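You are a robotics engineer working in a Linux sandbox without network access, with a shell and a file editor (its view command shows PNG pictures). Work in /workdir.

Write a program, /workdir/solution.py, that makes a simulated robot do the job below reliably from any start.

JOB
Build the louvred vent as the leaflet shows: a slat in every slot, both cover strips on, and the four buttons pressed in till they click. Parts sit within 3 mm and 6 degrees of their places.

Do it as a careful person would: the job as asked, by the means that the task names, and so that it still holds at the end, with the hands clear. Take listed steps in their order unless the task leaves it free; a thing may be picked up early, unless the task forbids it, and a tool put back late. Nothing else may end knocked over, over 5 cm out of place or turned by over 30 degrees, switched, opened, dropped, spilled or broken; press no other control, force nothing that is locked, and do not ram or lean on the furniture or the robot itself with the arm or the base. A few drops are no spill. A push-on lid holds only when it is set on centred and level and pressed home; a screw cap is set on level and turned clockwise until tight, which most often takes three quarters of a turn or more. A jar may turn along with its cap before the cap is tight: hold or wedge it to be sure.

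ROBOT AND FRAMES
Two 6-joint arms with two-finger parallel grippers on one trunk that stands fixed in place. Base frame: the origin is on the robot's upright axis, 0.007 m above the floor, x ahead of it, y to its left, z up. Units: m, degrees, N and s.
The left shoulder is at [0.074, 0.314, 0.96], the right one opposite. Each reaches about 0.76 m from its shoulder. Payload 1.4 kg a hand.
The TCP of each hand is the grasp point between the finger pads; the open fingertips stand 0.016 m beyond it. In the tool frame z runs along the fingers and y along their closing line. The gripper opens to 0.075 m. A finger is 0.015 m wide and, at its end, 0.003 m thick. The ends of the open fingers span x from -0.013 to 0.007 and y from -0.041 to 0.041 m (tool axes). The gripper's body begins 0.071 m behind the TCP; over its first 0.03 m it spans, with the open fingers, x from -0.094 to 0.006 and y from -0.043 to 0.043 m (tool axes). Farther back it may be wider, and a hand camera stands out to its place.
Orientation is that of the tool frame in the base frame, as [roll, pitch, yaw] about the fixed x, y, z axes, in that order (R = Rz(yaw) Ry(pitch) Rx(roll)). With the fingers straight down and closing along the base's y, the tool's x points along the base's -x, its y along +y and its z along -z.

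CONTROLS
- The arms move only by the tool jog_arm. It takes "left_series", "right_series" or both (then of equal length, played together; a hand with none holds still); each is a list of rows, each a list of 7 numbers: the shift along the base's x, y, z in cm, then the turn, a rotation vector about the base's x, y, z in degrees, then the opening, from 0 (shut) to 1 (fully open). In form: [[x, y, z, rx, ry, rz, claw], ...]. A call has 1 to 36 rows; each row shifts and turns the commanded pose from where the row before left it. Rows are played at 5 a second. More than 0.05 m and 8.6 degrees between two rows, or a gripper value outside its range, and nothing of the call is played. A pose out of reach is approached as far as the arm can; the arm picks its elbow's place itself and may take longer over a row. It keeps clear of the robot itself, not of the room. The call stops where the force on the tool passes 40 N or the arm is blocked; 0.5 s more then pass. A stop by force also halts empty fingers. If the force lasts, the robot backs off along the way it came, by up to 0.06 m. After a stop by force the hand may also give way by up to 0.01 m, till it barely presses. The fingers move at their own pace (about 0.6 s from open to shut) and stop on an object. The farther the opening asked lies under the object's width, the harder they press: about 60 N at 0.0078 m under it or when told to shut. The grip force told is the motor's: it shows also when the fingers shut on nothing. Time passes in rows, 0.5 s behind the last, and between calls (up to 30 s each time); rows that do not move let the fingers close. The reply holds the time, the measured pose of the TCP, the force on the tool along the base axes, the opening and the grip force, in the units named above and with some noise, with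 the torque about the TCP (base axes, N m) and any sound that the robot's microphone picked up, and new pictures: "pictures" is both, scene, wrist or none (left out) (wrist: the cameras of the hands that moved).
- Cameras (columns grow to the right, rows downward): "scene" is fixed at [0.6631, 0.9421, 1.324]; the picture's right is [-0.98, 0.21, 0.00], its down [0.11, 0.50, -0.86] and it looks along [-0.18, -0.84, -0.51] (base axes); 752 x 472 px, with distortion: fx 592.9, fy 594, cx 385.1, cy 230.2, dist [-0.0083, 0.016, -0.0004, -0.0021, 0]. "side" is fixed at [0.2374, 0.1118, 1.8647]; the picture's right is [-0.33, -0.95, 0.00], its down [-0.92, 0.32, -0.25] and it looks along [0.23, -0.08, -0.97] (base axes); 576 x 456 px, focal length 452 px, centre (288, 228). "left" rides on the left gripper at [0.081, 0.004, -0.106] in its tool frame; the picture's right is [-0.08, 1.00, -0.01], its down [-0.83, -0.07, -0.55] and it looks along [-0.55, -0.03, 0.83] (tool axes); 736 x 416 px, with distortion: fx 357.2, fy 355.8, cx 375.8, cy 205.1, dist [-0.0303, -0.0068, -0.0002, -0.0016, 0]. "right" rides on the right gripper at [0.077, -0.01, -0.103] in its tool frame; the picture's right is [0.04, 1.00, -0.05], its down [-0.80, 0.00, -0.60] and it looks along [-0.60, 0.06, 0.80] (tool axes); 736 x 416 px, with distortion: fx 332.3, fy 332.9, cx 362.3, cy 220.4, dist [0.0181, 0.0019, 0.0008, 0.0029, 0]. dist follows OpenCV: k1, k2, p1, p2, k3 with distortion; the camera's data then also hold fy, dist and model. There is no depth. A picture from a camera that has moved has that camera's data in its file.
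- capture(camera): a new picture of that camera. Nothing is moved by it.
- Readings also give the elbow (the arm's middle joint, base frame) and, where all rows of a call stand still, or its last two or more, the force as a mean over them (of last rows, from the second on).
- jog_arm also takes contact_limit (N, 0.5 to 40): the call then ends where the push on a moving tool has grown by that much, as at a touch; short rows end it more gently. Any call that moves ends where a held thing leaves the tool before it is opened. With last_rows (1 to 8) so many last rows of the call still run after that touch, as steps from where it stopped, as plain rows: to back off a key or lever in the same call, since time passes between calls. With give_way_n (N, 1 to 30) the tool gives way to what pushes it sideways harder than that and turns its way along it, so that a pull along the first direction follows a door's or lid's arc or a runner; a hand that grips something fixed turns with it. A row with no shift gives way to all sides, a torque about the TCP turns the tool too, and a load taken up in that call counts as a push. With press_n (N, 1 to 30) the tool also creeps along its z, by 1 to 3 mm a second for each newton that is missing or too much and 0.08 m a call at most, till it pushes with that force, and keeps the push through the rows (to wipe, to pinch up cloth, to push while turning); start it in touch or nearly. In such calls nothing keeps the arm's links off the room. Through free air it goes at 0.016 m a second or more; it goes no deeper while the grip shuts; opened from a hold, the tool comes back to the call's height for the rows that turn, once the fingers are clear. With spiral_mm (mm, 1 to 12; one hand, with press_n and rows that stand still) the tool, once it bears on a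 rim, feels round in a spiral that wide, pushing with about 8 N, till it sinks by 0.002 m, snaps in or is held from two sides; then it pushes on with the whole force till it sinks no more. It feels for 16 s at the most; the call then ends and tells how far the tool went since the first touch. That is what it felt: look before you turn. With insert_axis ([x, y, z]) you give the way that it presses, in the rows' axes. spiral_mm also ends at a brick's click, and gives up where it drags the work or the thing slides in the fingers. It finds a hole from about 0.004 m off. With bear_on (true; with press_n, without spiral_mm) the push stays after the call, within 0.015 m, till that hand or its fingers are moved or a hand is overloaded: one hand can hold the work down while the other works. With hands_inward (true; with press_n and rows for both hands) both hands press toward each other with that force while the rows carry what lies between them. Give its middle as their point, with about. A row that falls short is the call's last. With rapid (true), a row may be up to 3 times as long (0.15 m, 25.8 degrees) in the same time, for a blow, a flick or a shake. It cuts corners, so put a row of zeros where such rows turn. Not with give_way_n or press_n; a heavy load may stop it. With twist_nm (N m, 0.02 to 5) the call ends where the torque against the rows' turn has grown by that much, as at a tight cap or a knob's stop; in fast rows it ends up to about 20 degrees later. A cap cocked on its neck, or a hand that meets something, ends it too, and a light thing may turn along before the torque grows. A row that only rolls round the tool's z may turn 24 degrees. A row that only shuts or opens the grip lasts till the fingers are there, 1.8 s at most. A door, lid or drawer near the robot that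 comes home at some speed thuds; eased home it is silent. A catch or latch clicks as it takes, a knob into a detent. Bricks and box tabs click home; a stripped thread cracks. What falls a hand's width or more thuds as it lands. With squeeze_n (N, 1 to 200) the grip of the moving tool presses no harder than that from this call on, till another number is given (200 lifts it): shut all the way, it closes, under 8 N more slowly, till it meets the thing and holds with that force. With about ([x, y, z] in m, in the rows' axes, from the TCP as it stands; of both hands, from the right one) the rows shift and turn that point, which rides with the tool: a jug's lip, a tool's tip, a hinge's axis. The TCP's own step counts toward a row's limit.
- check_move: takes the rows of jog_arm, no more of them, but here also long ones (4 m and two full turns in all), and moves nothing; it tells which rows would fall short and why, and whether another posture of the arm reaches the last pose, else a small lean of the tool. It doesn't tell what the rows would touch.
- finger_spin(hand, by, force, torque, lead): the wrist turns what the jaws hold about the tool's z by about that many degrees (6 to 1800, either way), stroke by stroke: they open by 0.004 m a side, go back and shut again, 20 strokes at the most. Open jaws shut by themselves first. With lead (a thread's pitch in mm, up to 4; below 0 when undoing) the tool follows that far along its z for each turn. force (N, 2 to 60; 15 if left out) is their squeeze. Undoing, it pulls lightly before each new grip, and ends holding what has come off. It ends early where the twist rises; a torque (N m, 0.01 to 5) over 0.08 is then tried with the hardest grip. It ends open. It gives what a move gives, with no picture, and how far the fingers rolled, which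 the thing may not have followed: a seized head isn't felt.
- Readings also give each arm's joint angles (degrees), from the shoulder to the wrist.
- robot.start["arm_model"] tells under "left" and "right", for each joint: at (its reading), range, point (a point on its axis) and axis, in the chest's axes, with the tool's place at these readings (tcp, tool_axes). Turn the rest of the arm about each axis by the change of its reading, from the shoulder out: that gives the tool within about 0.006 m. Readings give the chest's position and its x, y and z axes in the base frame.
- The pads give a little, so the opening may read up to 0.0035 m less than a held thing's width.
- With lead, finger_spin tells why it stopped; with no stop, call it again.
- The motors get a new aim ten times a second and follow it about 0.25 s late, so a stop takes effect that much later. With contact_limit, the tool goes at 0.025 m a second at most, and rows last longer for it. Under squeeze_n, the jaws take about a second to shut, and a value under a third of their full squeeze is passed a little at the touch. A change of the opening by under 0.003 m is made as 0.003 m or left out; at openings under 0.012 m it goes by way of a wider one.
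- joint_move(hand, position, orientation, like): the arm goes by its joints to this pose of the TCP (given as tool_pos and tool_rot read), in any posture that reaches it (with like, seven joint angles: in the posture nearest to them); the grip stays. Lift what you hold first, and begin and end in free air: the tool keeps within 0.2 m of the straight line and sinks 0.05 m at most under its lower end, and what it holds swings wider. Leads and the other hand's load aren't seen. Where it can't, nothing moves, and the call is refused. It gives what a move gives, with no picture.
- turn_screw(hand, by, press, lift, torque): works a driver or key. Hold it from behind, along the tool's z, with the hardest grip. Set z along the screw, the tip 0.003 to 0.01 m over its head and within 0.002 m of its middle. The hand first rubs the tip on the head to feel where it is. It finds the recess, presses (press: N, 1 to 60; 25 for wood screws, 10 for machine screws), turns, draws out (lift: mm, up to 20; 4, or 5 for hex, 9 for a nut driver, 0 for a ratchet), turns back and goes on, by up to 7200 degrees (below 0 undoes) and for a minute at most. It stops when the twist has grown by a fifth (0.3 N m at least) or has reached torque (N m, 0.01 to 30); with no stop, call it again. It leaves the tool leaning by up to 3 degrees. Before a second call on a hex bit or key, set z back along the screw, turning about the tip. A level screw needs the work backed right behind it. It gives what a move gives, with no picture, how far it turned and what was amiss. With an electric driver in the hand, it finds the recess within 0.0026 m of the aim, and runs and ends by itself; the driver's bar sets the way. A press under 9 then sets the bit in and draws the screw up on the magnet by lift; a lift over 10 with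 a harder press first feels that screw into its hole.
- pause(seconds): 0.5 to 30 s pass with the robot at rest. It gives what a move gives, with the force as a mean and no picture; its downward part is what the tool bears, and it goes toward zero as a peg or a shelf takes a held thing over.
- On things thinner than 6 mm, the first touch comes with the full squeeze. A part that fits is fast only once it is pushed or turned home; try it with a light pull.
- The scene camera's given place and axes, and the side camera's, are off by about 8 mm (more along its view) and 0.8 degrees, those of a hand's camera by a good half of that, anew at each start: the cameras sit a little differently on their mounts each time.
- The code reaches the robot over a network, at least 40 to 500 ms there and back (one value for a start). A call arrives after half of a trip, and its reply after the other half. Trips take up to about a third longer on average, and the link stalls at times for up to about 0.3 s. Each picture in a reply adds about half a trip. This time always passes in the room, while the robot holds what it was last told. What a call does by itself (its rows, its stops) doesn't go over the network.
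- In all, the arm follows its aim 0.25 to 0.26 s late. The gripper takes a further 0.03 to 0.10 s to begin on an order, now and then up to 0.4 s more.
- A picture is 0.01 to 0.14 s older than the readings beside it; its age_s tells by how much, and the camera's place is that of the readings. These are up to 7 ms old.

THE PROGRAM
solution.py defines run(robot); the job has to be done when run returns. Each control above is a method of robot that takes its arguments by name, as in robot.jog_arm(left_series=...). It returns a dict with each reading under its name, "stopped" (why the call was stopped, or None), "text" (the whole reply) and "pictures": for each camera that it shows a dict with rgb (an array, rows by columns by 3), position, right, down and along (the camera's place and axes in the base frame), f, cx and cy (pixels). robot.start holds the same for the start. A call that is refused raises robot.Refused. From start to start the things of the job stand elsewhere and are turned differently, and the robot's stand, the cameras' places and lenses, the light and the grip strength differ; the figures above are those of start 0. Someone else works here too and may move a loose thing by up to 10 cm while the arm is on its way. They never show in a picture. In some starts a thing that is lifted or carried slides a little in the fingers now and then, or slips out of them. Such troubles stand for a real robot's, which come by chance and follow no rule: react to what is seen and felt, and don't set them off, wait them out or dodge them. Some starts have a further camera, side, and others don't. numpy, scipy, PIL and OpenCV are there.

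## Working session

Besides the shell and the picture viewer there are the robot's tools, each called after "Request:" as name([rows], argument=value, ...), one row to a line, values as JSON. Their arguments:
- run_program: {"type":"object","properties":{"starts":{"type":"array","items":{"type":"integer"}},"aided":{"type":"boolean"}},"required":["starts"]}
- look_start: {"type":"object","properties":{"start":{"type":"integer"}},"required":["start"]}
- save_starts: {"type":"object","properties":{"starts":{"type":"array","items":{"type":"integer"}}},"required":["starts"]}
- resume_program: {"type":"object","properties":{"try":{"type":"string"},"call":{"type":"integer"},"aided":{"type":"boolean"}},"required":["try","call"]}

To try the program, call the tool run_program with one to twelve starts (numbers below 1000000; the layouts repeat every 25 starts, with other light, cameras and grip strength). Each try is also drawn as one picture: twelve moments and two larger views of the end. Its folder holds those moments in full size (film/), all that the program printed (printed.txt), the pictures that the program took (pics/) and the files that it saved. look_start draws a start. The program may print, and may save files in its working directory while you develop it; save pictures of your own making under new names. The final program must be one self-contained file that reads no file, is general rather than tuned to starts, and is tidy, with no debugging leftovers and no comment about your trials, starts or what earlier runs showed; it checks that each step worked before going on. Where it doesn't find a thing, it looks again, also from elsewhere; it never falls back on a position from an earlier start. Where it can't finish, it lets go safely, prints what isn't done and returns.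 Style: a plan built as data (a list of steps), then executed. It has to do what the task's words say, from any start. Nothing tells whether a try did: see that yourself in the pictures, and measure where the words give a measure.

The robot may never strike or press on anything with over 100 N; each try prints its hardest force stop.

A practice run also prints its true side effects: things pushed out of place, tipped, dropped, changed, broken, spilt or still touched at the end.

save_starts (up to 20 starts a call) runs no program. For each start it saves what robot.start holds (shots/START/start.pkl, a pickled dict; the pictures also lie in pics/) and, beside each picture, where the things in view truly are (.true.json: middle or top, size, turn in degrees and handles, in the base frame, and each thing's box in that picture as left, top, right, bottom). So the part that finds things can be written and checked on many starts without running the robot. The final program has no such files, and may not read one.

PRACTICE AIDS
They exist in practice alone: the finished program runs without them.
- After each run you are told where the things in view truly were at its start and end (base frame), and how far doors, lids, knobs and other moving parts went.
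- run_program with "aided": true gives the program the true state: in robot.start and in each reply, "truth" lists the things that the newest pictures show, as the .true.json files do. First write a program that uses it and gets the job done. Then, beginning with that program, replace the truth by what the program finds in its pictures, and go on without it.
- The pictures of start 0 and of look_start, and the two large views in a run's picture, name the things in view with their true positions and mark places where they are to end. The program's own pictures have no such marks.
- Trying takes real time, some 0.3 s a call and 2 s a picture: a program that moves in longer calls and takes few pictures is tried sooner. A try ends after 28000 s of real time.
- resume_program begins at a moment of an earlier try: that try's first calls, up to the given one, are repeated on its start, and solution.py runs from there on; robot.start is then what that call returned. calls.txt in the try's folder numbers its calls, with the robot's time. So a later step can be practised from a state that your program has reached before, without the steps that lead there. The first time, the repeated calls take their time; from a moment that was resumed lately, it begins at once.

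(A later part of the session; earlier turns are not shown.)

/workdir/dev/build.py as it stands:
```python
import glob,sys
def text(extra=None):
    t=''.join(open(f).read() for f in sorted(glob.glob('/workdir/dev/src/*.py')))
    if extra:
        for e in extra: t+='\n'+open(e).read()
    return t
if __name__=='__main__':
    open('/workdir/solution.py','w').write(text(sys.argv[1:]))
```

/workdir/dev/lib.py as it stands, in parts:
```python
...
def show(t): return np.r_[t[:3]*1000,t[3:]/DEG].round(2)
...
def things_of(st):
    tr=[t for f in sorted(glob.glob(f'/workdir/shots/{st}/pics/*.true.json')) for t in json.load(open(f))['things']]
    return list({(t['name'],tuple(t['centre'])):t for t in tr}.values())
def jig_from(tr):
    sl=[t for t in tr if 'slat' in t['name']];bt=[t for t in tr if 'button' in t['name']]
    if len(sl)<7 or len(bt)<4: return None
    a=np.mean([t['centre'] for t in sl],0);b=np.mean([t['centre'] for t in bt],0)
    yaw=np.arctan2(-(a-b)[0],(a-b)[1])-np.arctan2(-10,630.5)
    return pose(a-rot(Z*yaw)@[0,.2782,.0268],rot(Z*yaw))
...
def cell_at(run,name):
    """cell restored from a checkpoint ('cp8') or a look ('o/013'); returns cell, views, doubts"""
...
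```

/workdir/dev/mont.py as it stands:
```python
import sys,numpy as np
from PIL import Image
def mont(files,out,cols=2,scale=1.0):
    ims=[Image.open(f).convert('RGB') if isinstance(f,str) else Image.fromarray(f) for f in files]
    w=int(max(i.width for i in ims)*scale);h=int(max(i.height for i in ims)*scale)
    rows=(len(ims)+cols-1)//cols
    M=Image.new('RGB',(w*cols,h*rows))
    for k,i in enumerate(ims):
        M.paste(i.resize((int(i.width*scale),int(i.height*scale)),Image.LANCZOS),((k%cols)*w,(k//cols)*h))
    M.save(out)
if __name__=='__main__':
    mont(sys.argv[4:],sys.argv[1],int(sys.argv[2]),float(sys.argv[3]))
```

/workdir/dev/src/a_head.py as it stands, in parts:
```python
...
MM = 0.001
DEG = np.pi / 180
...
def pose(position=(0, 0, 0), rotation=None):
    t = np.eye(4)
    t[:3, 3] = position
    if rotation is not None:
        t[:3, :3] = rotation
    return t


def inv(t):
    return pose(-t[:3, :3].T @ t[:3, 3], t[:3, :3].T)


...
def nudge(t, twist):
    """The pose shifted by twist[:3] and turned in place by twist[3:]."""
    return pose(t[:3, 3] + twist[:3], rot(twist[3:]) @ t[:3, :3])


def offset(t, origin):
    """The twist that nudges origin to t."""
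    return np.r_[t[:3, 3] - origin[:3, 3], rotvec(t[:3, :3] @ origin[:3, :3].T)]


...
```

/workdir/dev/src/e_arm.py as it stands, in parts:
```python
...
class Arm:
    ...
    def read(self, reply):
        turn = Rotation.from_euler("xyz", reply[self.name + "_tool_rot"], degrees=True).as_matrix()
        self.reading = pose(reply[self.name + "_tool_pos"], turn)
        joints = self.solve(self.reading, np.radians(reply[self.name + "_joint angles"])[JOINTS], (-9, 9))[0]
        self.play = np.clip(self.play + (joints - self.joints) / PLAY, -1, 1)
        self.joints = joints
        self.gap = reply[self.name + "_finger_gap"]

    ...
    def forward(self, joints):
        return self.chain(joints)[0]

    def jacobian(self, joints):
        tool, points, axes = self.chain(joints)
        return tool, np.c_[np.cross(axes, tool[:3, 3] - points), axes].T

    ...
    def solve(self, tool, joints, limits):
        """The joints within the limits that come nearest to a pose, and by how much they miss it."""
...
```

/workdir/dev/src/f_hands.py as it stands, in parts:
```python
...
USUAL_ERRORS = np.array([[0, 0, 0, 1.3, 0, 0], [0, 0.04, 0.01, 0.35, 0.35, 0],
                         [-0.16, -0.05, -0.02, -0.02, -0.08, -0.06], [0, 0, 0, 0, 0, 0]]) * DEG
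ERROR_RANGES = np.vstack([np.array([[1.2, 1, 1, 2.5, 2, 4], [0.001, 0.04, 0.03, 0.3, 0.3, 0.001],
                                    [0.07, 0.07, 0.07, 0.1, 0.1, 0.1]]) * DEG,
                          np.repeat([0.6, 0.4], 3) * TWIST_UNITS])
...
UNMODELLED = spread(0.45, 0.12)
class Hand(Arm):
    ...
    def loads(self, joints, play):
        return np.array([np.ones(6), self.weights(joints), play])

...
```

```bash
cd /workdir && cat > /tmp/full.py <<'E'
exec(open('/workdir/dev/lib.py').read())
from scipy.optimize import least_squares
def fitarm(run,name,SB,SBR,SL,SM,verbose=True):
    cell,_,_=cell_at(run,'cp_end');O=[o for o in pickle.load(open(f'/tmp/wide_{run}.pkl','rb')) if o['s']>.55 and o['h']==name]
    J=jig_from(things_of(int(run.split('start')[1])));h=getattr(cell,name);P0=h.points.copy();T0=h.rest_tool.copy()
    L=[h.loads(o['q'],o['play']) for o in O];W=[np.linalg.cholesky(np.linalg.inv(o['cov']+UNMODELLED)).T for o in O]
    sd=np.r_[np.ones(6)*8*DEG,ERROR_RANGES[1:3].ravel(),np.ones(3)*SM*MM,np.ones(3)*.4*DEG,np.ones(3)*SB*MM,np.ones(3)*SBR*DEG,np.ones(2)*SL]
    mu=np.r_[np.zeros(6),USUAL_ERRORS[1:].ravel(),np.zeros(8)]
    def res(x,raw=False):
        p=mu+x*sd;E=p[:24].reshape(4,6);r=[]
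        d1=(P0[2]-P0[1])*p[30];d2=d1+(P0[3]-P0[2])*p[31]
        h.points=P0+np.array([0*d1,0*d1,d1,d2,d2,d2]);h.rest_tool=pose(d2)@T0
        B=pose(P0[0])@nudge(np.eye(4),p[24:30])@pose(-P0[0])
        for o,l,w in zip(O,L,W):
            c=inv(J)@B@h.forward(o['q']+(E[:3]*l).sum(0))@nudge(np.eye(4),E[3])@h.mount
            e=offset(o['seen'],c);r.append(e if raw else w@e)
        return np.array(r) if raw else np.r_[np.concatenate(r),x]
    s=least_squares(res,np.zeros(len(sd)),loss='soft_l1',f_scale=2,max_nfev=15);p=mu+s.x*sd;R=res(s.x,True)
    print(run,name[0],len(O),'cost %.0f'%s.cost,'rms',show(np.sqrt(np.median(R**2,0))*1.48),'\n   off',np.degrees(p[:6]).round(1),'mount',show(p[18:24]).round(1),'base',show(p[24:30]).round(1),'len',(p[30:]*264).round(1))
    h.points=P0;h.rest_tool=T0
    return p,R,O
if __name__=='__main__':
  for run in ('015_start0','015_start1','015_start3','015_start4'):
    for name in ('left','right'): fitarm(run,name,*map(float,sys.argv[1:5]))
E
python3 /tmp/full.py 40 .1 1e-5 .6 > /tmp/a.txt & python3 /tmp/full.py 1 .1 1e-5 .6; wait; cat /tmp/a.txt
```

```text
015_start0 l 34 cost 64 rms [0.36 0.36 0.35 0.08 0.08 0.06] 
   off [ 0.2  0.7  0.1  0.8  0.2 -7.4] mount [-0.7 -0.2 -1.2  0.1 -0.1  0.1] base [ 3.5 -4.2  0.2 -0.  -1.  -0. ] len [-0.  0.]
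015_start0 r 27 cost 190 rms [1.5  1.25 0.64 0.13 0.15 0.09] 
   off [-0.4  1.8 -3.   5.6  0.2 -1.3] mount [-0.3  0.3 -0.4  0.1 -0.5 -0.1] base [ 9.   1.3 -2.6 -0.  -0.3 -0. ] len [-0. -0.]
015_start1 l 40 cost 72 rms [0.34 0.3  0.38 0.08 0.1  0.06] 
   off [ 0.4  0.2  0.1 -1.   1.5 -0.4] mount [-0.7 -0.1 -0.8 -0.3 -0.1  0. ] base [-3.8 -2.  -0.6 -0.1 -0.8 -0. ] len [-0.  0.]
015_start1 r 29 cost 188 rms [1.22 1.18 0.62 0.13 0.31 0.16] 
   off [ 0.2 -3.7  2.8 -4.2  0.1  1.1] mount [-0.2 -0.4 -1.5  0.2 -0.6  0.2] base [-5.6 -0.9 -0.2 -0.1 -0.1  0. ] len [-0. -0.]
015_start3 l 40 cost 581 rms [1.4  1.55 1.18 0.1  0.21 0.33] 
   off [-0.4  3.5 -4.   6.6 -1.4  1.2] mount [-2.3 -1.4  0.8  0.1  0.1  0.3] base [ 9.5  3.5  0.7  0.3 -0.4  0. ] len [-0.  0.]
015_start3 r 28 cost 191 rms [1.81 1.12 1.32 0.08 0.32 0.17] 
   off [ 0.1 -3.1  2.7 -2.9  0.7  2.9] mount [ 0.2 -0.2 -1.   0.2 -0.3  0.1] base [-2.4 -0.7 -0.3 -0.1 -0.   0. ] len [-0. -0.]
015_start4 l 25 cost 49 rms [0.33 0.43 0.35 0.05 0.07 0.08] 
   off [-0.5  0.6 -0.2  0.9 -1.4 -3.9] mount [-0.2 -0.4 -0.6 -0.   0.3  0.2] base [ 4.1 -1.4  0.1  0.1 -0.8  0. ] len [-0. -0.]
015_start4 r 21 cost 72 rms [0.99 0.86 0.65 0.1  0.18 0.11] 
   off [-0.2 -2.7  1.6 -3.1 -0.7  0.5] mount [-0.1  0.3 -1.3  0.3 -0.2 -0.1] base [-5.7 -1.   0.1 -0.2 -0.1 -0. ] len [-0. -0.]
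015_start0 l 34 cost 54 rms [0.4  0.3  0.34 0.07 0.08 0.06] 
   off [ 0.1  0.6  0.1  0.8  0.2 -7.4] mount [-0.6 -0.2 -1.2  0.1 -0.1  0.1] base [ 3.8 -4.2 -0.  -0.  -1.  -0. ] len [-0. -0.]
015_start0 r 27 cost 167 rms [1.5  0.81 0.65 0.12 0.18 0.11] 
   off [-0.3  0.5 -2.5  5.9  0.2 -1.3] mount [-0.3  0.2 -0.8  0.1 -0.5 -0.1] base [11.1  2.  -6.9 -0.1 -0.2 -0. ] len [-0. -0.]
015_start1 l 40 cost 66 rms [0.34 0.31 0.38 0.11 0.08 0.07] 
   off [ 0.4 -0.1  0.2 -1.   1.5 -0.4] mount [-0.7 -0.1 -0.8 -0.3 -0.1  0. ] base [-4.1 -2.2 -0.8 -0.1 -0.6 -0. ] len [0. 0.]
015_start1 r 29 cost 122 rms [0.7  0.45 0.52 0.08 0.14 0.12] 
   off [-0.1 -0.8  0.7 -3.9  0.   1. ] mount [-1.5 -0.1 -0.7  0.2 -0.5  0. ] base [-12.7  -0.9   3.6   0.   -0.4   0. ] len [-0. -0.]
015_start3 l 40 cost 561 rms [1.27 1.53 1.11 0.1  0.15 0.32] 
   off [-0.4  2.3 -3.1  6.6 -1.3  1.3] mount [-2.1 -1.3  0.6  0.1  0.1  0.4] base [12.2  3.4 -1.1  0.3 -0.2 -0. ] len [-0. -0.]
015_start3 r 28 cost 76 rms [0.46 0.64 0.53 0.07 0.14 0.07] 
   off [-0.1 -0.1 -0.4 -2.1  0.5  3. ] mount [-0.4 -0.  -1.3  0.1 -0.2  0. ] base [-10.7  -0.9   2.6  -0.2  -0.2   0. ] len [-0. -0.]
015_start4 l 25 cost 42 rms [0.26 0.36 0.35 0.07 0.07 0.08] 
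   off [-0.5  0.2  0.2  1.  -1.4 -3.9] mount [-0.3 -0.5 -0.6 -0.   0.3  0.2] base [ 5.  -1.7 -0.8  0.1 -0.8  0. ] len [-0. -0.]
015_start4 r 21 cost 41 rms [0.32 0.41 0.37 0.09 0.14 0.09] 
   off [-0.2 -0.5  0.3 -3.1 -0.8  0.5] mount [-0.7  0.2 -0.4  0.3 -0.2 -0.1] base [-10.9  -2.1   4.4  -0.3  -0.1   0. ] len [-0.  0.]
```

```bash
cd /workdir && python3 /tmp/full.py 40 4 1e-5 .6 > /tmp/a.txt & cd /workdir; python3 /tmp/full.py 40 .1 .03 10; wait; cat /tmp/a.txt
```

```text
015_start0 l 34 cost 55 rms [0.54 0.35 0.36 0.11 0.1  0.05] 
   off [ 0.1 -0.   0.1  0.7  0.2 -7.5] mount [-0.7 -0.2 -1.5  0.2 -0.1  0. ] base [ 4.3 -4.5  0.3  0.1 -0.7 -0. ] len [-1.  -0.1]
015_start0 r 27 cost 120 rms [1.29 0.77 0.66 0.1  0.13 0.11] 
   off [-0.3  0.7 -3.2  6.   0.4 -1.3] mount [-0.9  0.6 -1.8 -0.  -0.4 -0. ] base [13.8  3.9 -2.1 -0.  -0.2 -0. ] len [-5.7 -1.7]
015_start1 l 40 cost 64 rms [0.33 0.33 0.38 0.1  0.08 0.08] 
   off [ 0.4 -0.1  0.1 -1.   1.5 -0.5] mount [-0.8 -0.2 -0.8 -0.3 -0.1  0. ] base [-4.1 -2.1 -0.7 -0.1 -0.7 -0. ] len [-0.1  0.3]
015_start1 r 29 cost 110 rms [0.6  0.55 0.63 0.09 0.12 0.11] 
   off [-0.  -0.5  0.6 -3.9  0.1  1.1] mount [-1.8 -0.5 -1.1  0.2 -0.5  0. ] base [-11.2  -0.1   3.7   0.   -0.4   0. ] len [-0.4 -2.4]
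015_start3 l 40 cost 515 rms [0.85 1.6  0.85 0.08 0.16 0.25] 
   off [-0.4  4.5 -6.7  6.9 -1.4  0.8] mount [-2.8 -1.1  0.7  0.1  0.  -0. ] base [13.6  2.2 16.7  0.3 -0.3  0. ] len [-17.1  -0.7]
015_start3 r 28 cost 60 rms [0.41 0.8  0.63 0.06 0.12 0.07] 
   off [-0.  -0.8 -0.  -2.   0.5  3. ] mount [-0.7 -0.4 -2.5  0.2 -0.2  0. ] base [-6.3  1.   2.8 -0.2 -0.2  0. ] len [-3.1 -1.7]
015_start4 l 25 cost 39 rms [0.31 0.3  0.29 0.06 0.06 0.08] 
   off [-0.6  0.3 -0.1  0.9 -1.4 -4.1] mount [-0.7 -0.2 -1.  -0.   0.3  0. ] base [ 6.  -2.5  0.9  0.1 -0.8  0. ] len [-2.1 -1. ]
015_start4 r 21 cost 39 rms [0.4  0.39 0.34 0.1  0.12 0.11] 
   off [-0.2 -0.7  0.4 -3.1 -0.8  0.4] mount [-0.9  0.2 -0.8  0.3 -0.2  0. ] base [-10.5  -1.8   4.5  -0.3  -0.1   0. ] len [-0.9  0.2]
015_start0 l 34 cost 36 rms [0.35 0.34 0.35 0.06 0.07 0.06] 
   off [ 0.1  0.9  0.1  0.8  0.2 -7.5] mount [-0.7 -0.1 -1.2  0.1 -0.1  0. ] base [ 3.8 -4.2  0.1 -0.1 -1.2 -0. ] len [-0. -0.]
015_start0 r 27 cost 159 rms [1.45 0.73 0.68 0.12 0.17 0.1 ] 
   off [-0.2  0.9 -2.4  5.9  0.2 -1.2] mount [-0.3  0.1 -1.   0.  -0.4 -0. ] base [11.6  1.6 -7.6  0.  -0.6 -0. ] len [-0. -0.]
015_start1 l 40 cost 49 rms [0.32 0.29 0.41 0.07 0.09 0.06] 
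   off [ 0.3  0.6  0.  -1.   1.5 -0.4] mount [-0.7 -0.1 -0.8 -0.3 -0.1  0. ] base [-4.1 -2.2 -0.5 -0.2 -1.1 -0.1] len [0. 0.]
015_start1 r 29 cost 110 rms [0.7  0.45 0.46 0.06 0.14 0.09] 
   off [ 0.  -0.1  0.6 -4.   0.1  1.1] mount [-1.4 -0.2 -0.7  0.2 -0.4  0.1] base [-12.5  -1.2   3.1   0.2  -1.    0. ] len [-0. -0.]
015_start3 l 40 cost 547 rms [1.37 1.4  1.06 0.1  0.17 0.31] 
   off [-0.2  3.4 -3.4  6.7 -1.3  1.4] mount [-2.  -1.4  0.7  0.1  0.   0.4] base [12.3  4.1 -0.9  0.3 -0.8  0.1] len [-0.  0.]
015_start3 r 28 cost 69 rms [0.54 0.69 0.73 0.07 0.14 0.06] 
   off [-0.   0.5 -0.5 -2.   0.5  3. ] mount [-0.4 -0.1 -1.2  0.1 -0.2  0. ] base [-10.4  -1.2   2.3  -0.2  -0.7  -0. ] len [-0. -0.]
015_start4 l 25 cost 23 rms [0.31 0.39 0.34 0.07 0.06 0.06] 
   off [-0.4  1.1 -0.   1.  -1.4 -3.9] mount [-0.2 -0.4 -0.7 -0.   0.2  0.2] base [ 5.2 -1.3 -0.4 -0.1 -1.4  0.1] len [-0. -0.]
015_start4 r 21 cost 35 rms [0.38 0.41 0.46 0.09 0.13 0.07] 
   off [-0.2 -0.2  0.3 -3.1 -0.9  0.5] mount [-0.5  0.1 -0.2  0.3 -0.2 -0. ] base [-10.8  -2.5   4.8  -0.4  -0.3  -0. ] len [-0. -0.]
```

```bash
cd /workdir && cat > /tmp/ik.py <<'E'
exec(open('/workdir/dev/lib.py').read())
run=sys.argv[1];cell,_,_=cell_at(run,'cp_end');O=[o for o in pickle.load(open(f'/tmp/wide_{run}.pkl','rb')) if o['s']>.55]
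J=jig_from(things_of(int(run.split('start')[1])))
h=getattr(cell,sys.argv[2]);seen=[]
for o in O:
    if o['h']!=h.name or any(np.abs(l-o['q']).max()<.07 for l in seen): continue
    seen.append(o['q']);T=J@o['seen']@inv(h.mount);R=h.forward(o['q']);q,_=h.solve(T,o['q'],(-9,9))
    print(o['n'],np.degrees(o['q']).round(),(R[:3,3]*1000).round(),show(offset(T,R)).round(1),np.degrees(q-o['q']).round(1),o['play'][0].round())
E
python3 /tmp/ik.py 015_start0 right | sed 's/  */ /g'; echo; python3 /tmp/ik.py 015_start1 right| sed 's/  */ /g'; echo;  python3 /tmp/ik.py 015_start3 left| sed 's/  */ /g'
```

```text
006 [33. 37. 60. 58. 94. 12.] [476. -33. 963.] [ 2.4 -10.9 -4.4 -3. 2.8 0.7] [-1. 3.9 -6.3 6.3 0.3 -1.9] 1.0
007 [ 32. 41. 65. 44. 72. -29.] [498. 5. 926.] [ 2. -8.4 -7.1 -2.8 2.7 0.7] [-0.7 3.9 -6.4 6.8 0.2 -1.8] -1.0
008 [ 34. 60. 35. 57. 70. -37.] [521. 49. 900.] [ -3.4 -12.8 -9.6 -3. 2.9 0.4] [-0.7 4.7 -8.2 8.1 0.4 -1.5] 1.0
009 [20. 53. 41. 69. 97. 29.] [ 540. -121. 922.] [-6.8 -6.2 -4.4 -2.3 3.6 1. ] [-0.1 4.6 -8. 7.5 0.6 -1.4] -1.0
010 [ 32. 38. 77. 34. 102. 24.] [512. -42. 897.] [ 2.2 -10.2 -7.6 -3.2 3.1 0.6] [-0.9 3.2 -5. 5.6 0.2 -1.9] 1.0
011 [ 10. 21. 86. 50. 76. -33.] [ 480. -210. 956.] [-0.5 -2.5 -4.2 -1.3 3.5 0.9] [-0.1 3.5 -4.9 5.3 0.3 -1.2] -1.0
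012 [ 0. 23. 92. 42. 61. -55.] [ 496. -246. 925.] [-0.1 0.5 -4.8 -0.6 3.5 0.7] [ 0.2 3.3 -4.6 5.2 0.3 -0.8] -1.0
013 [ 30. 52. 37. 81. 111. 74.] [503. -65. 947.] [ -5. -10.1 -3.1 -3. 3.6 1. ] [ -0.5 5.6 -10.2 8.6 0.6 -1.6] 1.0
016 [17. 49. 77. 18. 57. 28.] [541. -38. 850.] [ 3.5 -6. -9.6 -2.1 2.9 -0.1] [-0.5 3.3 -5.6 6.3 0.8 -1.2] 1.0
017 [16. 44. 84. 11. 57. 30.] [543. -45. 869.] [ 2.8 -3.8 -11.2 -2.1 2.8 0. ] [-0.2 3. -4.6 5.5 0.8 -1.1] -1.0
018 [33. 63. 41. 57. 89. 1.] [515. -4. 838.] [ -3.6 -12.2 -4.8 -2.9 3. 0.7] [-0.6 4.2 -7.5 7.4 0.4 -1.5] 1.0
019 [33. 64. 36. 61. 90. 1.] [518. -3. 854.] [ -5.9 -12.8 -5.3 -3.1 3.1 0.7] [-0.5 3.9 -7. 7.3 0.5 -1.4] -0.0
023 [21. 48. 80. 12. 60. 34.] [537. -3. 857.] [ 3.4 -4.6 -10.9 -2.4 2.8 0.2] [-0.3 3.3 -5.6 6.5 0.6 -1.4] -1.0
026 [24. 52. 71. 18. 61. 35.] [535. 26. 853.] [ 4.6 -7.8 -10.9 -2.7 2.8 0. ] [-0.7 3.6 -6.4 7.1 0.7 -1.5] 1.0
031 [28. 51. 74. 11. 64. 41.] [529. 63. 860.] [ 4.1 -6.4 -13. -3.1 2.8 -0. ] [-0.5 3.5 -6.1 7.2 0.7 -1.4] -1.0
034 [31. 58. 61. 19. 65. 41.] [529. 91. 851.] [ 5.4 -9.4 -11.9 -3.2 2.5 -0.2] [-0.8 4. -7.2 7.7 0.7 -1.6] 1.0
035 [32. 55. 66. 13. 66. 43.] [527. 99. 864.] [ 6.3 -8.9 -13.5 -3.3 2.6 -0.3] [-0.8 3.8 -6.7 7.5 0.7 -1.5] -1.0
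038 [34. 62. 54. 21. 66. 44.] [524. 124. 853.] [ 5.2 -11.4 -12.7 -3.3 2.6 0.1] [-1. 4.3 -8. 8.4 0.3 -1.8] 1.0
039 [34. 59. 59. 16. 68. 46.] [526. 128. 863.] [ 4.8 -9.2 -14.4 -3.3 2.5 0.2] [-0.8 4.1 -7.2 7.8 0.3 -1.8] -1.0
042 [36. 68. 42. 27. 68. 46.] [523. 154. 852.] [ 0.8 -13.4 -14.3 -3.5 2.6 0.1] [-0.9 3.9 -7. 7.9 0.4 -1.7] 1.0
043 [37. 66. 45. 23. 70. 47.] [526. 161. 864.] [ 0.6 -9.4 -16.4 -3.8 2.5 -0.1] [-0.4 4.2 -7.5 8.1 0.8 -1.4] -1.0
047 [13. 39. 91. 26. 91. 4.] [ 520. -190. 819.] [-0.7 -2.8 -5. -1.7 3.7 1. ] [-0.1 3.2 -5.3 6. 0.3 -1.4] -1.0
050 [ 6. 46. 81. 8. 90. 1.] [ 635. -240. 842.] [ -0.5 0.2 -11.6 -1.3 3.8 0.7] [ 0.2 3.3 -5.4 6.1 0.3 -1. ] -1.0
051 [54. 61. 50. 25. 89. 1.] [436. 216. 857.] [ 8.5 -15. -14.3 -4.2 1.4 0.4] [-1.3 3.5 -5.7 6.4 -0.2 -2.2] 1.0

006 [25. 43. 49. 70. 91. 2.] [497. -98. 964.] [-1. 3.9 5.6 1.4 -3.3 -1.4] [ 0.6 -4.7 7.3 -6.2 0.8 1.8] 1.0
007 [ 23. 49. 48. 62. 68. -40.] [529. -61. 928.] [-3.2 4.1 6.2 1.3 -2.8 -1.1] [ 0.6 -5.3 8.8 -7.3 0.6 1.7] -1.0
008 [ 22. 53. 53. 49. 56. -48.] [548. -36. 885.] [-3.2 3.1 6.9 1.2 -2.5 -0.9] [ 0.5 -4.7 7.9 -6.9 0.5 1.6] -1.0
009 [ 16. 39. 68. 52. 101. 21.] [ 531. -179. 911.] [-0.8 4.2 7. 1.1 -3.5 -1. ] [ 0.6 -3.7 5.3 -4.9 0.6 1.5] -1.0
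010 [24. 42. 68. 44. 98. 14.] [ 533. -105. 893.] [-1.2 2.4 7.1 1.4 -3.3 -1.3] [ 0.4 -3.7 5.6 -5.3 0.8 1.6] 1.0
011 [14. 31. 76. 52. 93. 5.] [ 498. -194. 929.] [-0.5 3.1 6.7 1. -3.5 -1. ] [ 0.4 -3.6 4.7 -4.6 0.4 1.4] -1.0
012 [ 4. 54. 38. 79. 71. -57.] [ 552. -249. 919.] [ 2. 3.8 1.1 0.5 -2.8 -0.7] [ 0.3 -4.7 8.6 -7.1 -0.1 1.1] -1.0
013 [ 18. 46. 53. 67. 104. 39.] [ 525. -160. 920.] [ 0.2 2.1 5.2 1. -3.5 -1.3] [ 0.3 -4.4 6.8 -5.7 0.6 1.6] 1.0
015 [ 9. 57. 95. -60. 24. 91.] [538. -49. 915.] [-13.5 -4.3 9.9 0.6 -2. -0.5] [-0.2 -3. 5.3 -5. 0.3 0.7] 1.0
016 [11. 61. 53. 42. 54. 19.] [570. -90. 840.] [-3.9 0.8 5.3 0.5 -2.8 -1.2] [ 0.2 -5.3 9.5 -8. 0.7 1.5] -1.0
017 [10. 56. 59. 36. 55. 21.] [578. -96. 859.] [-3.7 0.2 6.4 0.5 -2.9 -1.2] [ 0.2 -4.8 8.4 -7.3 0.7 1.5] -1.0
021 [15. 58. 59. 34. 57. 25.] [571. -57. 849.] [-3.6 0.8 6.6 0.7 -2.8 -1.2] [ 0.3 -4.7 8.3 -7.4 0.8 1.5] -1.0
024 [17. 63. 50. 39. 57. 26.] [567. -28. 843.] [-2.4 -0. 5.2 0.7 -2.6 -1.4] [ 0.2 -5.1 9.4 -7.8 0.9 1.5] 1.0
025 [18. 59. 57. 32. 58. 29.] [567. -22. 846.] [-4.1 0.8 6.5 0.7 -2.6 -1.2] [ 0.4 -4.7 8.4 -7.2 1. 1.5] -1.0
028 [21. 65. 46. 39. 58. 29.] [563. 3. 843.] [-2.3 1.6 3.9 0.7 -2.4 -1.3] [ 0.4 -4.8 9.3 -7.8 1. 1.6] 1.0
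032 [25. 61. 55. 27. 63. 35.] [559. 35. 841.] [-3.6 -0.1 7.3 1. -2.6 -1.5] [ 0.3 -4.8 8.7 -7.4 1.3 1.5] 1.0
033 [25. 58. 60. 22. 65. 37.] [560. 41. 850.] [-4.8 0.8 7.4 1.1 -2.5 -1.5] [ 0.5 -4.4 8. -6.9 1.4 1.5] -1.0
036 [28. 64. 48. 30. 65. 38.] [557. 66. 843.] [-3.2 -0.3 7.3 1.2 -2.2 -1.3] [ 0.3 -4.9 9. -7.2 1. 1.4] 1.0
040 [31. 69. 41. 32. 68. 41.] [552. 98. 843.] [-3.4 2.3 4.6 1.3 -1.9 -1. ] [ 0.5 -4.7 9.3 -7.5 0.8 1.3] 1.0
041 [31. 64. 49. 25. 70. 43.] [553. 99. 846.] [-5.2 2. 7.6 1.2 -2.3 -1.4] [ 0.7 -4.8 9. -7.3 1.5 1.5] -1.0
042 [ 17. 34. 105. 5. 93. 5.] [ 516. -163. 811.] [-3.1 3.1 10.6 1.5 -3.4 -1. ] [ 0.6 -3.2 4.4 -4.8 0.6 1.4] -1.0
048 [ 7. 51. 68. 44. 91. 3.] [ 554. -243. 818.] [-0.5 -0.7 5.8 0.6 -3.6 -1.2] [-0.1 -4.2 6.8 -6.3 0.2 1.1] 1.0
049 [ -3. 38. 64. 65. 72. -48.] [ 523. -301. 932.] [-0.8 -1.1 5.4 0.4 -3.4 -1.2] [-0.3 -4.3 6.2 -5.6 -0.3 1. ] -0.0
050 [ -2. 53. 40. 80. 70. -63.] [ 549. -300. 920.] [ 1.9 1.2 2. 0.2 -2.9 -0.8] [ 0. -4.7 8.3 -6.8 -0.2 1. ] 1.0
051 [ 13. 41. 63. 62. 102. 33.] [ 521. -208. 918.] [ 0. 0.6 4.7 0.8 -3.8 -1.1] [ 0.1 -4.3 6.5 -5.8 0.4 1.2] 1.0

001 [17. 45. 37. 80. 92. 5.] [511. 161. 994.] [-17.1 -3.4 -6.6 0.7 6.8 -0.3] [ 0.5 7.8 -13.4 12.4 -1.2 0.6] -1.0
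002 [ 19. 42. 53. 62. 80. -35.] [541. 128. 961.] [-10. 4.2 -11.6 1.2 6.8 0.4] [-0.4 6.3 -9.7 10.2 -1. 0.4] 1.0
003 [ 16. 52. 46. 64. 63. -68.] [566. 115. 914.] [-17.8 -3.2 -9.7 1. 7.2 -0.3] [ 0.6 5.9 -9.8 10.8 -0.9 0.6] -1.0
004 [ 3. 34. 71. 56. 98. 22.] [520. 282. 936.] [-3.3 0.5 -7.7 -1.2 6.1 1. ] [-0.6 6.1 -8.9 8.9 -1.3 0.8] -1.0
005 [ 16. 22. 96. 28. 103. 17.] [511. 195. 919.] [ -0.7 8. -14.4 0.3 6.2 0.9] [-1.5 4.9 -6.1 7.3 -1.5 0.2] 1.0
014 [ 9. 35. 88. 29. 96. 12.] [541. 233. 863.] [ -1.6 5.9 -10.6 -0.4 6.2 1. ] [-1.1 5.2 -7.9 8.7 -1.3 0.4] 1.0
016 [ 14. 41. 121. -78. 42. 87.] [486. 34. 959.] [ 23.2 5.9 -20.6 1.4 6.7 -0.7] [-1.7 3.5 -6.4 9.5 -2.3 0.4] 1.0
017 [ 27. 48. 35. 66. 73. -36.] [ 536. 30. 1000.] [-18.7 1.8 -15. 2.2 7. -0.7] [ 0.3 7.1 -12.1 12.1 -1.3 0.2] 1.0
018 [ 9. 42. 119. -77. 36. 88.] [499. 72. 954.] [ 23.2 6.3 -18.6 0.8 7. -0.7] [-1.4 3.5 -6.8 9.8 -2.1 0.6] 1.0
024 [ 5. 33. 91. 27. 95. 7.] [537. 269. 863.] [ -1.8 3.6 -10.3 -0.9 6.2 0.9] [-0.9 5.3 -7.9 8.8 -1.3 0.6] 1.0
027 [ 23. 40. 50. 60. 71. -39.] [ 531. 66. 1002.] [ -9.3 7.2 -14.5 1.7 6.8 0.3] [-0.7 5.8 -8.7 9.8 -1.2 0.1] 1.0
031 [ 20. 36. 56. 59. 70. -43.] [528. 97. 994.] [ -5.9 7.9 -13.4 1.3 6.7 0.6] [-1. 6. -8.7 9.4 -1.1 0.1] 1.0
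033 [-3. 32. 93. 26. 91. 0.] [529. 325. 860.] [ -1.7 -2.1 -10.5 -1.9 6.2 0.6] [-0.3 5.3 -7.8 8.8 -1.3 0.9] -1.0
035 [ 17. 32. 60. 60. 69. -46.] [ 524. 129. 1005.] [ -3.6 8.4 -12.6 0.8 6.6 0.9] [-1.2 6. -8.6 9.1 -1.1 0.2] 1.0
037 [-7. 32. 93. 27. 89. -4.] [527. 359. 863.] [ -1.2 -4. -11. -2.4 6.1 0.6] [-0.1 5.5 -7.9 8.8 -1.2 1.1] -1.0
041 [-11. 32. 93. 28. 88. -8.] [520. 391. 859.] [-1.2 -6.2 -9.6 -2.8 5.9 0.7] [ 0.2 5.3 -7.9 8.9 -1.1 1.5] -1.0
043 [ 9. 27. 68. 61. 66. -54.] [ 514. 195. 1000.] [ -2.9 5.7 -10.7 -0. 6.6 1.2] [-1. 5.9 -8. 8.4 -0.9 0.5] 1.0
050 [16. 27. 90. 18. 88. -5.] [564. 158. 937.] [ 0.6 8.1 -17.5 0.5 6.3 0.6] [-1.3 4.9 -6.6 7.9 -1.3 0.3] 1.0
```

```bash
cd /workdir && cat > /tmp/full2.py <<'E'
exec(open('/workdir/dev/lib.py').read())
from scipy.optimize import least_squares
def fitarm(run,name):
    cell,_,_=cell_at(run,'cp_end');O0=[o for o in pickle.load(open(f'/tmp/wide_{run}.pkl','rb')) if o['s']>.57 and o['h']==name];O=[]
    for o in sorted(O0,key=lambda o:-o['s']):
        if not any(np.abs(l['q']-o['q']).max()<.03 for l in O): O.append(o)
    O.sort(key=lambda o:o['q'][2])
    J=jig_from(things_of(int(run.split('start')[1])));h=getattr(cell,name)
    L=[h.loads(o['q'],o['play']) for o in O];W=[np.linalg.cholesky(np.linalg.inv(o['cov']+UNMODELLED)).T for o in O]
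    sd=np.r_[np.array([1,1,1,8,8,8])*DEG,ERROR_RANGES[1:3].ravel(),np.ones(3)*1*MM,np.ones(3)*.4*DEG,np.ones(3)*40*MM,np.ones(3)*1*DEG,[1 if o['q'][2]<75*DEG else .03 for o in O]]
    mu=np.r_[np.zeros(6),USUAL_ERRORS[1:].ravel(),np.zeros(6),np.ones(len(O))]
    def res(x,raw=False):
        p=mu+x*sd;E=p[:24].reshape(4,6);r=[]
        for o,l,w,s in zip(O,L,W,p[30:]):
            B=pose(h.points[0])@nudge(np.eye(4),p[24:30]*[s,s,s,1,1,1])@pose(-h.points[0])
            c=inv(J)@B@h.forward(o['q']+(E[:3]*l).sum(0))@nudge(np.eye(4),E[3])@h.mount
            e=offset(o['seen'],c);r.append(e if raw else w@e)
        return np.array(r) if raw else np.r_[np.concatenate(r),x]
    s=least_squares(res,np.zeros(len(sd)),max_nfev=15);p=mu+s.x*sd;R=res(s.x,True)
    print(run,name[0],len(O),'cost %.0f'%s.cost,'rms',show(np.sqrt(np.median(R**2,0))*1.48),'\n   off',np.degrees(p[:6]).round(1),'mount',show(p[18:24]).round(1),'base',show(p[24:30]).round(1))
    for o,sc,r in zip(O,p[30:],R):
        Jm=h.jacobian(o['q'])[1];dq=np.linalg.solve(Jm,np.r_[p[24:27],0,0,0])
        print(o['n'],np.degrees(o['q']).round(),round(sc,2),show(r).round(1),'dq',np.degrees(dq).round(1),'sv',np.linalg.svd(Jm)[1][-1].round(3))
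fitarm(*sys.argv[1:3])
E
python3 /tmp/full2.py 015_start3 left | sed 's/  */ /g'> /tmp/a.txt & cd /workdir; python3 /tmp/full2.py 015_start0 right | sed 's/  */ /g'; python3 /tmp/full2.py 015_start1 right | sed 's/  */ /g'; wait; cat /tmp/a.txt
```

```text
015_start0 r 24 cost 60 rms [0.27 0.57 0.69 0.08 0.13 0.1 ] 
 off [-0.1 -0.6 0.9 3.3 0.4 -1.2] mount [-0.3 0.2 -1.4 -0. -0.4 -0. ] base [17.9 4. 0.7 0.1 -0.4 -0.1]
008 [ 34. 60. 35. 57. 70. -37.] 0.44 [ 0. 0.4 -0.6 -0.1 0.2 -0.1] dq [ -0.7 10.2 -19.7 9.8 -0.3 -0.7] sv 0.038
019 [33. 64. 36. 61. 90. 1.] 0.44 [ 0.1 -0.5 -0.1 -0.1 0.1 -0.2] dq [ -0.7 10. -19.5 9.6 -0.2 -0.6] sv 0.039
013 [ 30. 52. 37. 81. 111. 74.] 0.55 [-0.4 0. 0.1 0.1 -0.1 0.1] dq [ -0.7 9.2 -17.1 7.7 -0.1 -0.7] sv 0.041
009 [20. 53. 41. 69. 97. 29.] 0.58 [-0.2 0.3 -0.4 -0. -0. -0. ] dq [ -0.3 8.5 -15.9 7.3 -0.1 -0.3] sv 0.048
018 [33. 63. 41. 57. 89. 1.] 0.57 [-0.1 0.4 -0.2 -0. -0. -0. ] dq [ -0.7 8.1 -15.9 7.8 -0.2 -0.6] sv 0.048
042 [36. 68. 42. 27. 68. 46.] 0.55 [ 0.3 -1.3 0.6 -0. 0.2 0.1] dq [ -0.7 7.8 -15.6 8. -0.5 -0.6] sv 0.049
043 [37. 66. 45. 23. 70. 47.] 0.62 [-0. 1. 0.2 -0.2 0.2 -0.2] dq [ -0.8 7. -13.9 7.1 -0.6 -0.6] sv 0.055
051 [54. 61. 50. 25. 89. 1.] 0.82 [ 0. 0.1 -0.5 0.2 -0. 0.2] dq [-1.2 5. -9.8 4.8 -0.9 -0.9] sv 0.063
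038 [34. 62. 54. 21. 66. 44.] 0.84 [ 0.2 -1.3 0.9 0. 0.1 0.1] dq [ -0.7 5.6 -11.1 5.7 -0.5 -0.6] sv 0.07
039 [34. 59. 59. 16. 68. 46.] 0.89 [ 0.2 -1.2 0.5 0.1 0. 0.2] dq [-0.7 5. -9.9 5.1 -0.5 -0.5] sv 0.078
006 [33. 37. 60. 58. 94. 12.] 0.87 [ 0.1 -0.4 0.7 0. -0.1 -0. ] dq [-0.8 5.1 -8.6 3.4 -0.3 -0.7] sv 0.08
007 [ 32. 41. 65. 44. 72. -29.] 0.88 [-0. 0.4 0.7 -0.1 0.1 -0. ] dq [-0.7 4.9 -8.4 3.7 -0.4 -0.6] sv 0.087
035 [32. 55. 66. 13. 66. 43.] 0.99 [ 0.1 -0.6 0.6 -0.1 -0. -0.3] dq [-0.6 4.5 -8.8 4.5 -0.5 -0.5] sv 0.089
026 [24. 52. 71. 18. 61. 35.] 0.97 [-0.2 0.5 0.1 -0.1 -0.1 0. ] dq [-0.4 4.3 -8.3 4.2 -0.3 -0.4] sv 0.097
022 [21. 50. 75. 17. 58. 32.] 1.0 [-0.2 0.3 -0.4 -0.1 -0.1 -0. ] dq [-0.3 4.1 -7.9 3.9 -0.2 -0.3] sv 0.103
010 [ 32. 38. 77. 34. 102. 24.] 0.97 [-0.6 -0. -0. 0. -0. 0.1] dq [-0.7 4.1 -6.9 2.7 -0.4 -0.6] sv 0.105
016 [17. 49. 77. 18. 57. 28.] 1.0 [-0.4 0.6 -0.6 -0.1 -0.2 -0.1] dq [-0.2 4. -7.7 3.7 -0.1 -0.2] sv 0.105
027 [25. 49. 78. 10. 62. 38.] 0.98 [-0.3 0.3 -0.7 0. -0.2 0.1] dq [-0.4 3.9 -7.6 3.8 -0.3 -0.4] sv 0.106
023 [21. 48. 80. 12. 60. 34.] 1.0 [-0.2 0.5 -0.1 0.1 -0.2 0.1] dq [-0.3 3.9 -7.4 3.6 -0.2 -0.3] sv 0.11
050 [ 6. 46. 81. 8. 90. 1.] 1.02 [ 0.2 0.4 -0.4 0.1 -0.2 0. ] dq [ 0.3 3.9 -7.2 3.3 0.2 0.2] sv 0.113
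017 [16. 44. 84. 11. 57. 30.] 1.0 [-0.6 0.4 -1.3 0. -0.3 -0.1] dq [-0.1 3.8 -7. 3.3 -0.1 -0.1] sv 0.115
011 [ 10. 21. 86. 50. 76. -33.] 0.99 [ 0.2 -0.3 0.4 -0. 0.1 0. ] dq [ 0.1 4.1 -5.9 1.7 0.1 0.1] sv 0.119
047 [13. 39. 91. 26. 91. 4.] 1.03 [ 0.5 -0. -0.6 -0. 0. 0.1] dq [-0. 3.6 -6.4 2.8 -0. -0. ] sv 0.125
012 [ 0. 23. 92. 42. 61. -55.] 1.0 [ 0.3 -0.1 0.2 -0. 0.2 -0. ] dq [ 0.6 3.8 -5.5 1.4 0.2 0.6] sv 0.125
015_start1 r 27 cost 86 rms [0.39 0.53 0.49 0.07 0.19 0.13] 
 off [ 0.1 -0.4 1.5 -4.4 0.1 1.3] mount [-2.2 0.3 -0.2 0.1 -0.5 -0. ] base [-12. -2.8 6.5 0.1 -1. 0.1]
012 [ 4. 54. 38. 79. 71. -57.] 0.73 [-0.4 1.3 -0.9 -0. 0.1 0.3] dq [-0.2 -5.5 8.8 -3.2 -0. -0.2] sv 0.043
050 [ -2. 53. 40. 80. 70. -63.] 0.77 [-0.2 1.6 -0.1 -0.1 0.1 0.3] dq [-0.4 -5.1 8. -2.7 -0. -0.4] sv 0.045
040 [31. 69. 41. 32. 68. 41.] 0.93 [-0.4 0. -0.7 0.1 0.4 0.3] dq [ 0.4 -6. 10.4 -4.5 0.2 0.3] sv 0.047
028 [21. 65. 46. 39. 58. 29.] 0.92 [-0.6 1. -0.6 -0.1 0.1 0. ] dq [ 0.2 -5.4 9. -3.8 0.1 0.2] sv 0.055
007 [ 23. 49. 48. 62. 68. -40.] 1.07 [-0.1 -0.7 -0.2 0. -0.1 -0.1] dq [ 0.2 -4.4 6.5 -2.2 0.1 0.2] sv 0.059
036 [28. 64. 48. 30. 65. 38.] 1.04 [ 0.7 -1.3 0.7 0. 0.1 -0. ] dq [ 0.3 -4.9 8.2 -3.4 0.2 0.3] sv 0.06
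006 [25. 43. 49. 70. 91. 2.] 1.11 [-0.2 -0.4 -0.3 -0. -0. -0.2] dq [ 0.3 -4. 5.3 -1.4 0.1 0.3] sv 0.061
041 [31. 64. 49. 25. 70. 43.] 1.04 [ 0. 0.2 -0. -0.1 0. -0.2] dq [ 0.4 -4.8 7.9 -3.2 0.3 0.3] sv 0.062
024 [17. 63. 50. 39. 57. 26.] 0.99 [-0.2 0. -0.2 -0. -0.1 -0.1] dq [ 0.1 -4.9 8. -3.2 0. 0.1] sv 0.062
020 [14. 63. 52. 40. 55. 23.] 1.04 [-0.2 0.3 -0.1 -0. -0.1 0. ] dq [ 0. -4.7 7.7 -3. 0. 0. ] sv 0.065
016 [11. 61. 53. 42. 54. 19.] 1.08 [-0.3 0.3 -0.4 0. -0.2 -0. ] dq [-0.1 -4.5 7.3 -2.7 -0. -0.1] sv 0.067
008 [ 22. 53. 53. 49. 56. -48.] 0.97 [ 0.5 -0.6 0.8 0. -0.1 0. ] dq [ 0.2 -4.3 6.5 -2.3 0.1 0.2] sv 0.068
013 [ 18. 46. 53. 67. 104. 39.] 1.09 [ 0.2 0.4 0. 0.1 0.1 -0.1] dq [ 0.1 -4. 5.5 -1.5 0. 0.1] sv 0.069
032 [25. 61. 55. 27. 63. 35.] 1.02 [-0.1 -0. -0. -0.1 -0.2 -0.2] dq [ 0.3 -4.3 6.9 -2.7 0.2 0.2] sv 0.072
037 [28. 61. 56. 22. 68. 41.] 1.05 [ 0.7 -1. 0.7 0.1 0.3 0.2] dq [ 0.3 -4.2 6.7 -2.6 0.2 0.3] sv 0.073
029 [22. 60. 56. 30. 61. 32.] 1.04 [-0. 0.5 0.2 0. -0.2 -0.1] dq [ 0.2 -4.3 6.8 -2.6 0.1 0.2] sv 0.073
025 [18. 59. 57. 32. 58. 29.] 1.04 [-0.1 -0.2 -0.1 0. -0.1 -0. ] dq [ 0.1 -4.3 6.7 -2.5 0.1 0.1] sv 0.074
021 [15. 58. 59. 34. 57. 25.] 1.02 [-0.2 -0.1 -0.2 0.1 -0.2 -0. ] dq [ 0. -4.1 6.4 -2.3 0. 0. ] sv 0.077
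017 [10. 56. 59. 36. 55. 21.] 1.04 [-0.4 0. -0.4 0. -0.3 -0. ] dq [-0.1 -4. 6.1 -2. -0. -0.1] sv 0.078
033 [25. 58. 60. 22. 65. 37.] 1.0 [-0.3 -0.2 -0.4 -0. -0. -0.3] dq [ 0.3 -4. 6.2 -2.3 0.2 0.2] sv 0.079
051 [ 13. 41. 63. 62. 102. 33.] 1.04 [-0.8 -0.3 -0.9 0.1 -0. 0.1] dq [-0. -3.5 4.5 -0.9 -0. -0. ] sv 0.084
049 [ -3. 38. 64. 65. 72. -48.] 1.04 [-0.3 -0.6 -0.4 -0. -0.2 -0.1] dq [-0.4 -3.3 3.9 -0.5 -0.1 -0.4] sv 0.085
009 [ 16. 39. 68. 52. 101. 21.] 1.04 [ 0.3 1.2 0.4 -0. 0.1 -0.1] dq [ 0.1 -3.4 4.2 -0.8 0. 0.1] sv 0.092
048 [ 7. 51. 68. 44. 91. 3.] 1.04 [ 0.3 -0.8 0.3 -0.1 -0.1 0. ] dq [-0.2 -3.6 5.1 -1.5 -0. -0.2] sv 0.092
010 [24. 42. 68. 44. 98. 14.] 1.01 [ 0.2 -0.2 0.3 0. 0.2 -0.2] dq [ 0.3 -3.4 4.3 -0.9 0.1 0.2] sv 0.093
052 [ 7. 50. 70. 43. 91. 4.] 0.98 [ 0.4 0.3 0.9 -0. 0. 0. ] dq [-0.2 -3.5 4.9 -1.4 -0. -0.1] sv 0.096
011 [14. 31. 76. 52. 93. 5.] 1.0 [ 0.1 0.4 0.3 0.1 0.1 -0. ] dq [ 0. -3.1 3.3 -0.2 0. 0. ] sv 0.105
015_start3 l 23 cost 195 rms [0.7 1.31 0.81 0.12 0.12 0.38] 
 off [-0. 1.9 -3. 6.9 -1.3 1.3] mount [-3.8 -1.6 1.7 0.2 0. 0.2] base [11.8 5.9 -2.5 0.3 -0.6 0. ]
021 [ 27. 48. 36. 65. 73. -36.] 0.01 [ 3.2 -0.5 -1.5 -0.1 0.2 -1.1] dq [-1.2 4. -6.7 3. -0.6 -1.1] sv 0.039
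001 [17. 45. 37. 80. 92. 5.] 0.12 [ 1.6 -0.4 1.1 -0.1 0.5 -0.5] dq [-1.1 4.4 -7.2 2.8 -0.3 -1.1] sv 0.041
003 [ 16. 52. 46. 64. 63. -68.] 0.51 [ 1.6 -2.2 0.7 0. 0.3 -0.4] dq [-1. 4.1 -6.9 3.3 -0.3 -1.1] sv 0.057
028 [ 23. 40. 49. 60. 71. -39.] 0.82 [ 0.3 0.7 -0.3 -0.1 0. -0.2] dq [-1.2 3. -4.6 1.9 -0.6 -1.1] sv 0.062
002 [ 19. 42. 53. 62. 80. -35.] 0.74 [ 1. -1.5 0.7 0.1 0.1 -0.3] dq [-1.1 3.1 -4.7 1.8 -0.5 -1.1] sv 0.068
032 [ 20. 36. 56. 59. 70. -43.] 1.11 [-0.3 0.6 -0.6 -0.1 -0. 0. ] dq [-1.2 2.9 -4.1 1.7 -0.6 -1.1] sv 0.073
036 [ 17. 32. 60. 60. 69. -46.] 1.35 [-1.3 1.1 -0.1 -0.1 -0.1 0.3] dq [-1.2 2.8 -3.9 1.5 -0.5 -1.1] sv 0.08
040 [ 13. 30. 64. 61. 67. -50.] 1.48 [-1.8 1. -0.1 -0.1 -0.3 0.3] dq [-1.1 2.9 -3.9 1.4 -0.5 -1.1] sv 0.085
044 [ 9. 28. 68. 61. 66. -54.] 1.42 [-1.8 0.3 -0.4 0. -0.2 0.5] dq [-1. 2.9 -3.8 1.3 -0.4 -1. ] sv 0.092
048 [ 5. 27. 69. 62. 65. -58.] 1.37 [-1.8 -0.4 -0.4 0.1 -0.2 0.6] dq [-0.9 3. -3.9 1.3 -0.3 -1. ] sv 0.094
004 [ 3. 34. 71. 56. 98. 22.] 1.02 [ 0.1 -0. 0.6 -0.1 -0. 0.3] dq [-0.8 3. -4.1 1. -0.3 -0.8] sv 0.097
015 [ 9. 35. 88. 29. 96. 12.] 0.98 [ 0.1 -0.4 0.8 0. -0. -0.1] dq [-1. 2.5 -3.4 0.8 -0.5 -0.9] sv 0.122
051 [16. 27. 89. 18. 88. -5.] 1.05 [ 0.7 1.6 -1.8 0.3 -0.2 -0.1] dq [-1.2 2.3 -2.8 0.6 -0.8 -0.8] sv 0.123
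045 [-15. 34. 90. 29. 87. -12.] 0.98 [-0.5 -1.2 -0.4 -0.1 -0.1 0.2] dq [-0.3 2.9 -4.1 1.2 -0.2 -0.3] sv 0.125
024 [ 5. 33. 91. 27. 95. 7.] 0.97 [ 0. -1.1 0.8 0.1 0. -0.2] dq [-0.9 2.5 -3.5 0.9 -0.4 -0.8] sv 0.125
029 [ 2. 32. 92. 27. 93. 4.] 1.0 [-0.3 1.1 0.7 0. 0. 0.2] dq [-0.8 2.6 -3.6 0.9 -0.4 -0.7] sv 0.127
041 [-11. 32. 93. 28. 88. -8.] 0.98 [-0.4 -1. 0.5 0. 0.1 0.2] dq [-0.5 2.8 -3.9 1.1 -0.2 -0.4] sv 0.128
037 [-7. 32. 93. 27. 89. -4.] 1.0 [-0.2 -0.1 -0.2 -0. 0.1 0.2] dq [-0.6 2.8 -3.8 1. -0.3 -0.5] sv 0.128
033 [-3. 32. 93. 26. 91. 0.] 1.0 [-0.2 0.4 0.4 -0. 0. 0.2] dq [-0.7 2.7 -3.7 1. -0.3 -0.6] sv 0.129
005 [ 16. 22. 96. 28. 103. 17.] 1.0 [-0.8 -0.9 -1.8 -0.2 0. 0.4] dq [-1.3 2.2 -2.4 0. -0.7 -1.1] sv 0.132
019 [ 14. 42. 117. -76. 42. 87.] 1.03 [-0.2 -0.6 0.1 0.2 -0.3 0.4] dq [-1.2 1.8 -2.9 1. -1.2 0.2] sv 0.162
018 [ 9. 42. 119. -77. 36. 88.] 1.0 [-0.5 -1.1 0.1 0.2 -0.1 0.2] dq [-1.1 1.8 -3.1 1.1 -1.1 0.2] sv 0.163
042 [ 14. 41. 122. -77. 41. 87.] 1.01 [-0. -0.9 -0.7 0.1 -0.3 0.3] dq [-1.2 1.7 -2.8 1. -1.2 0.2] sv 0.166
```

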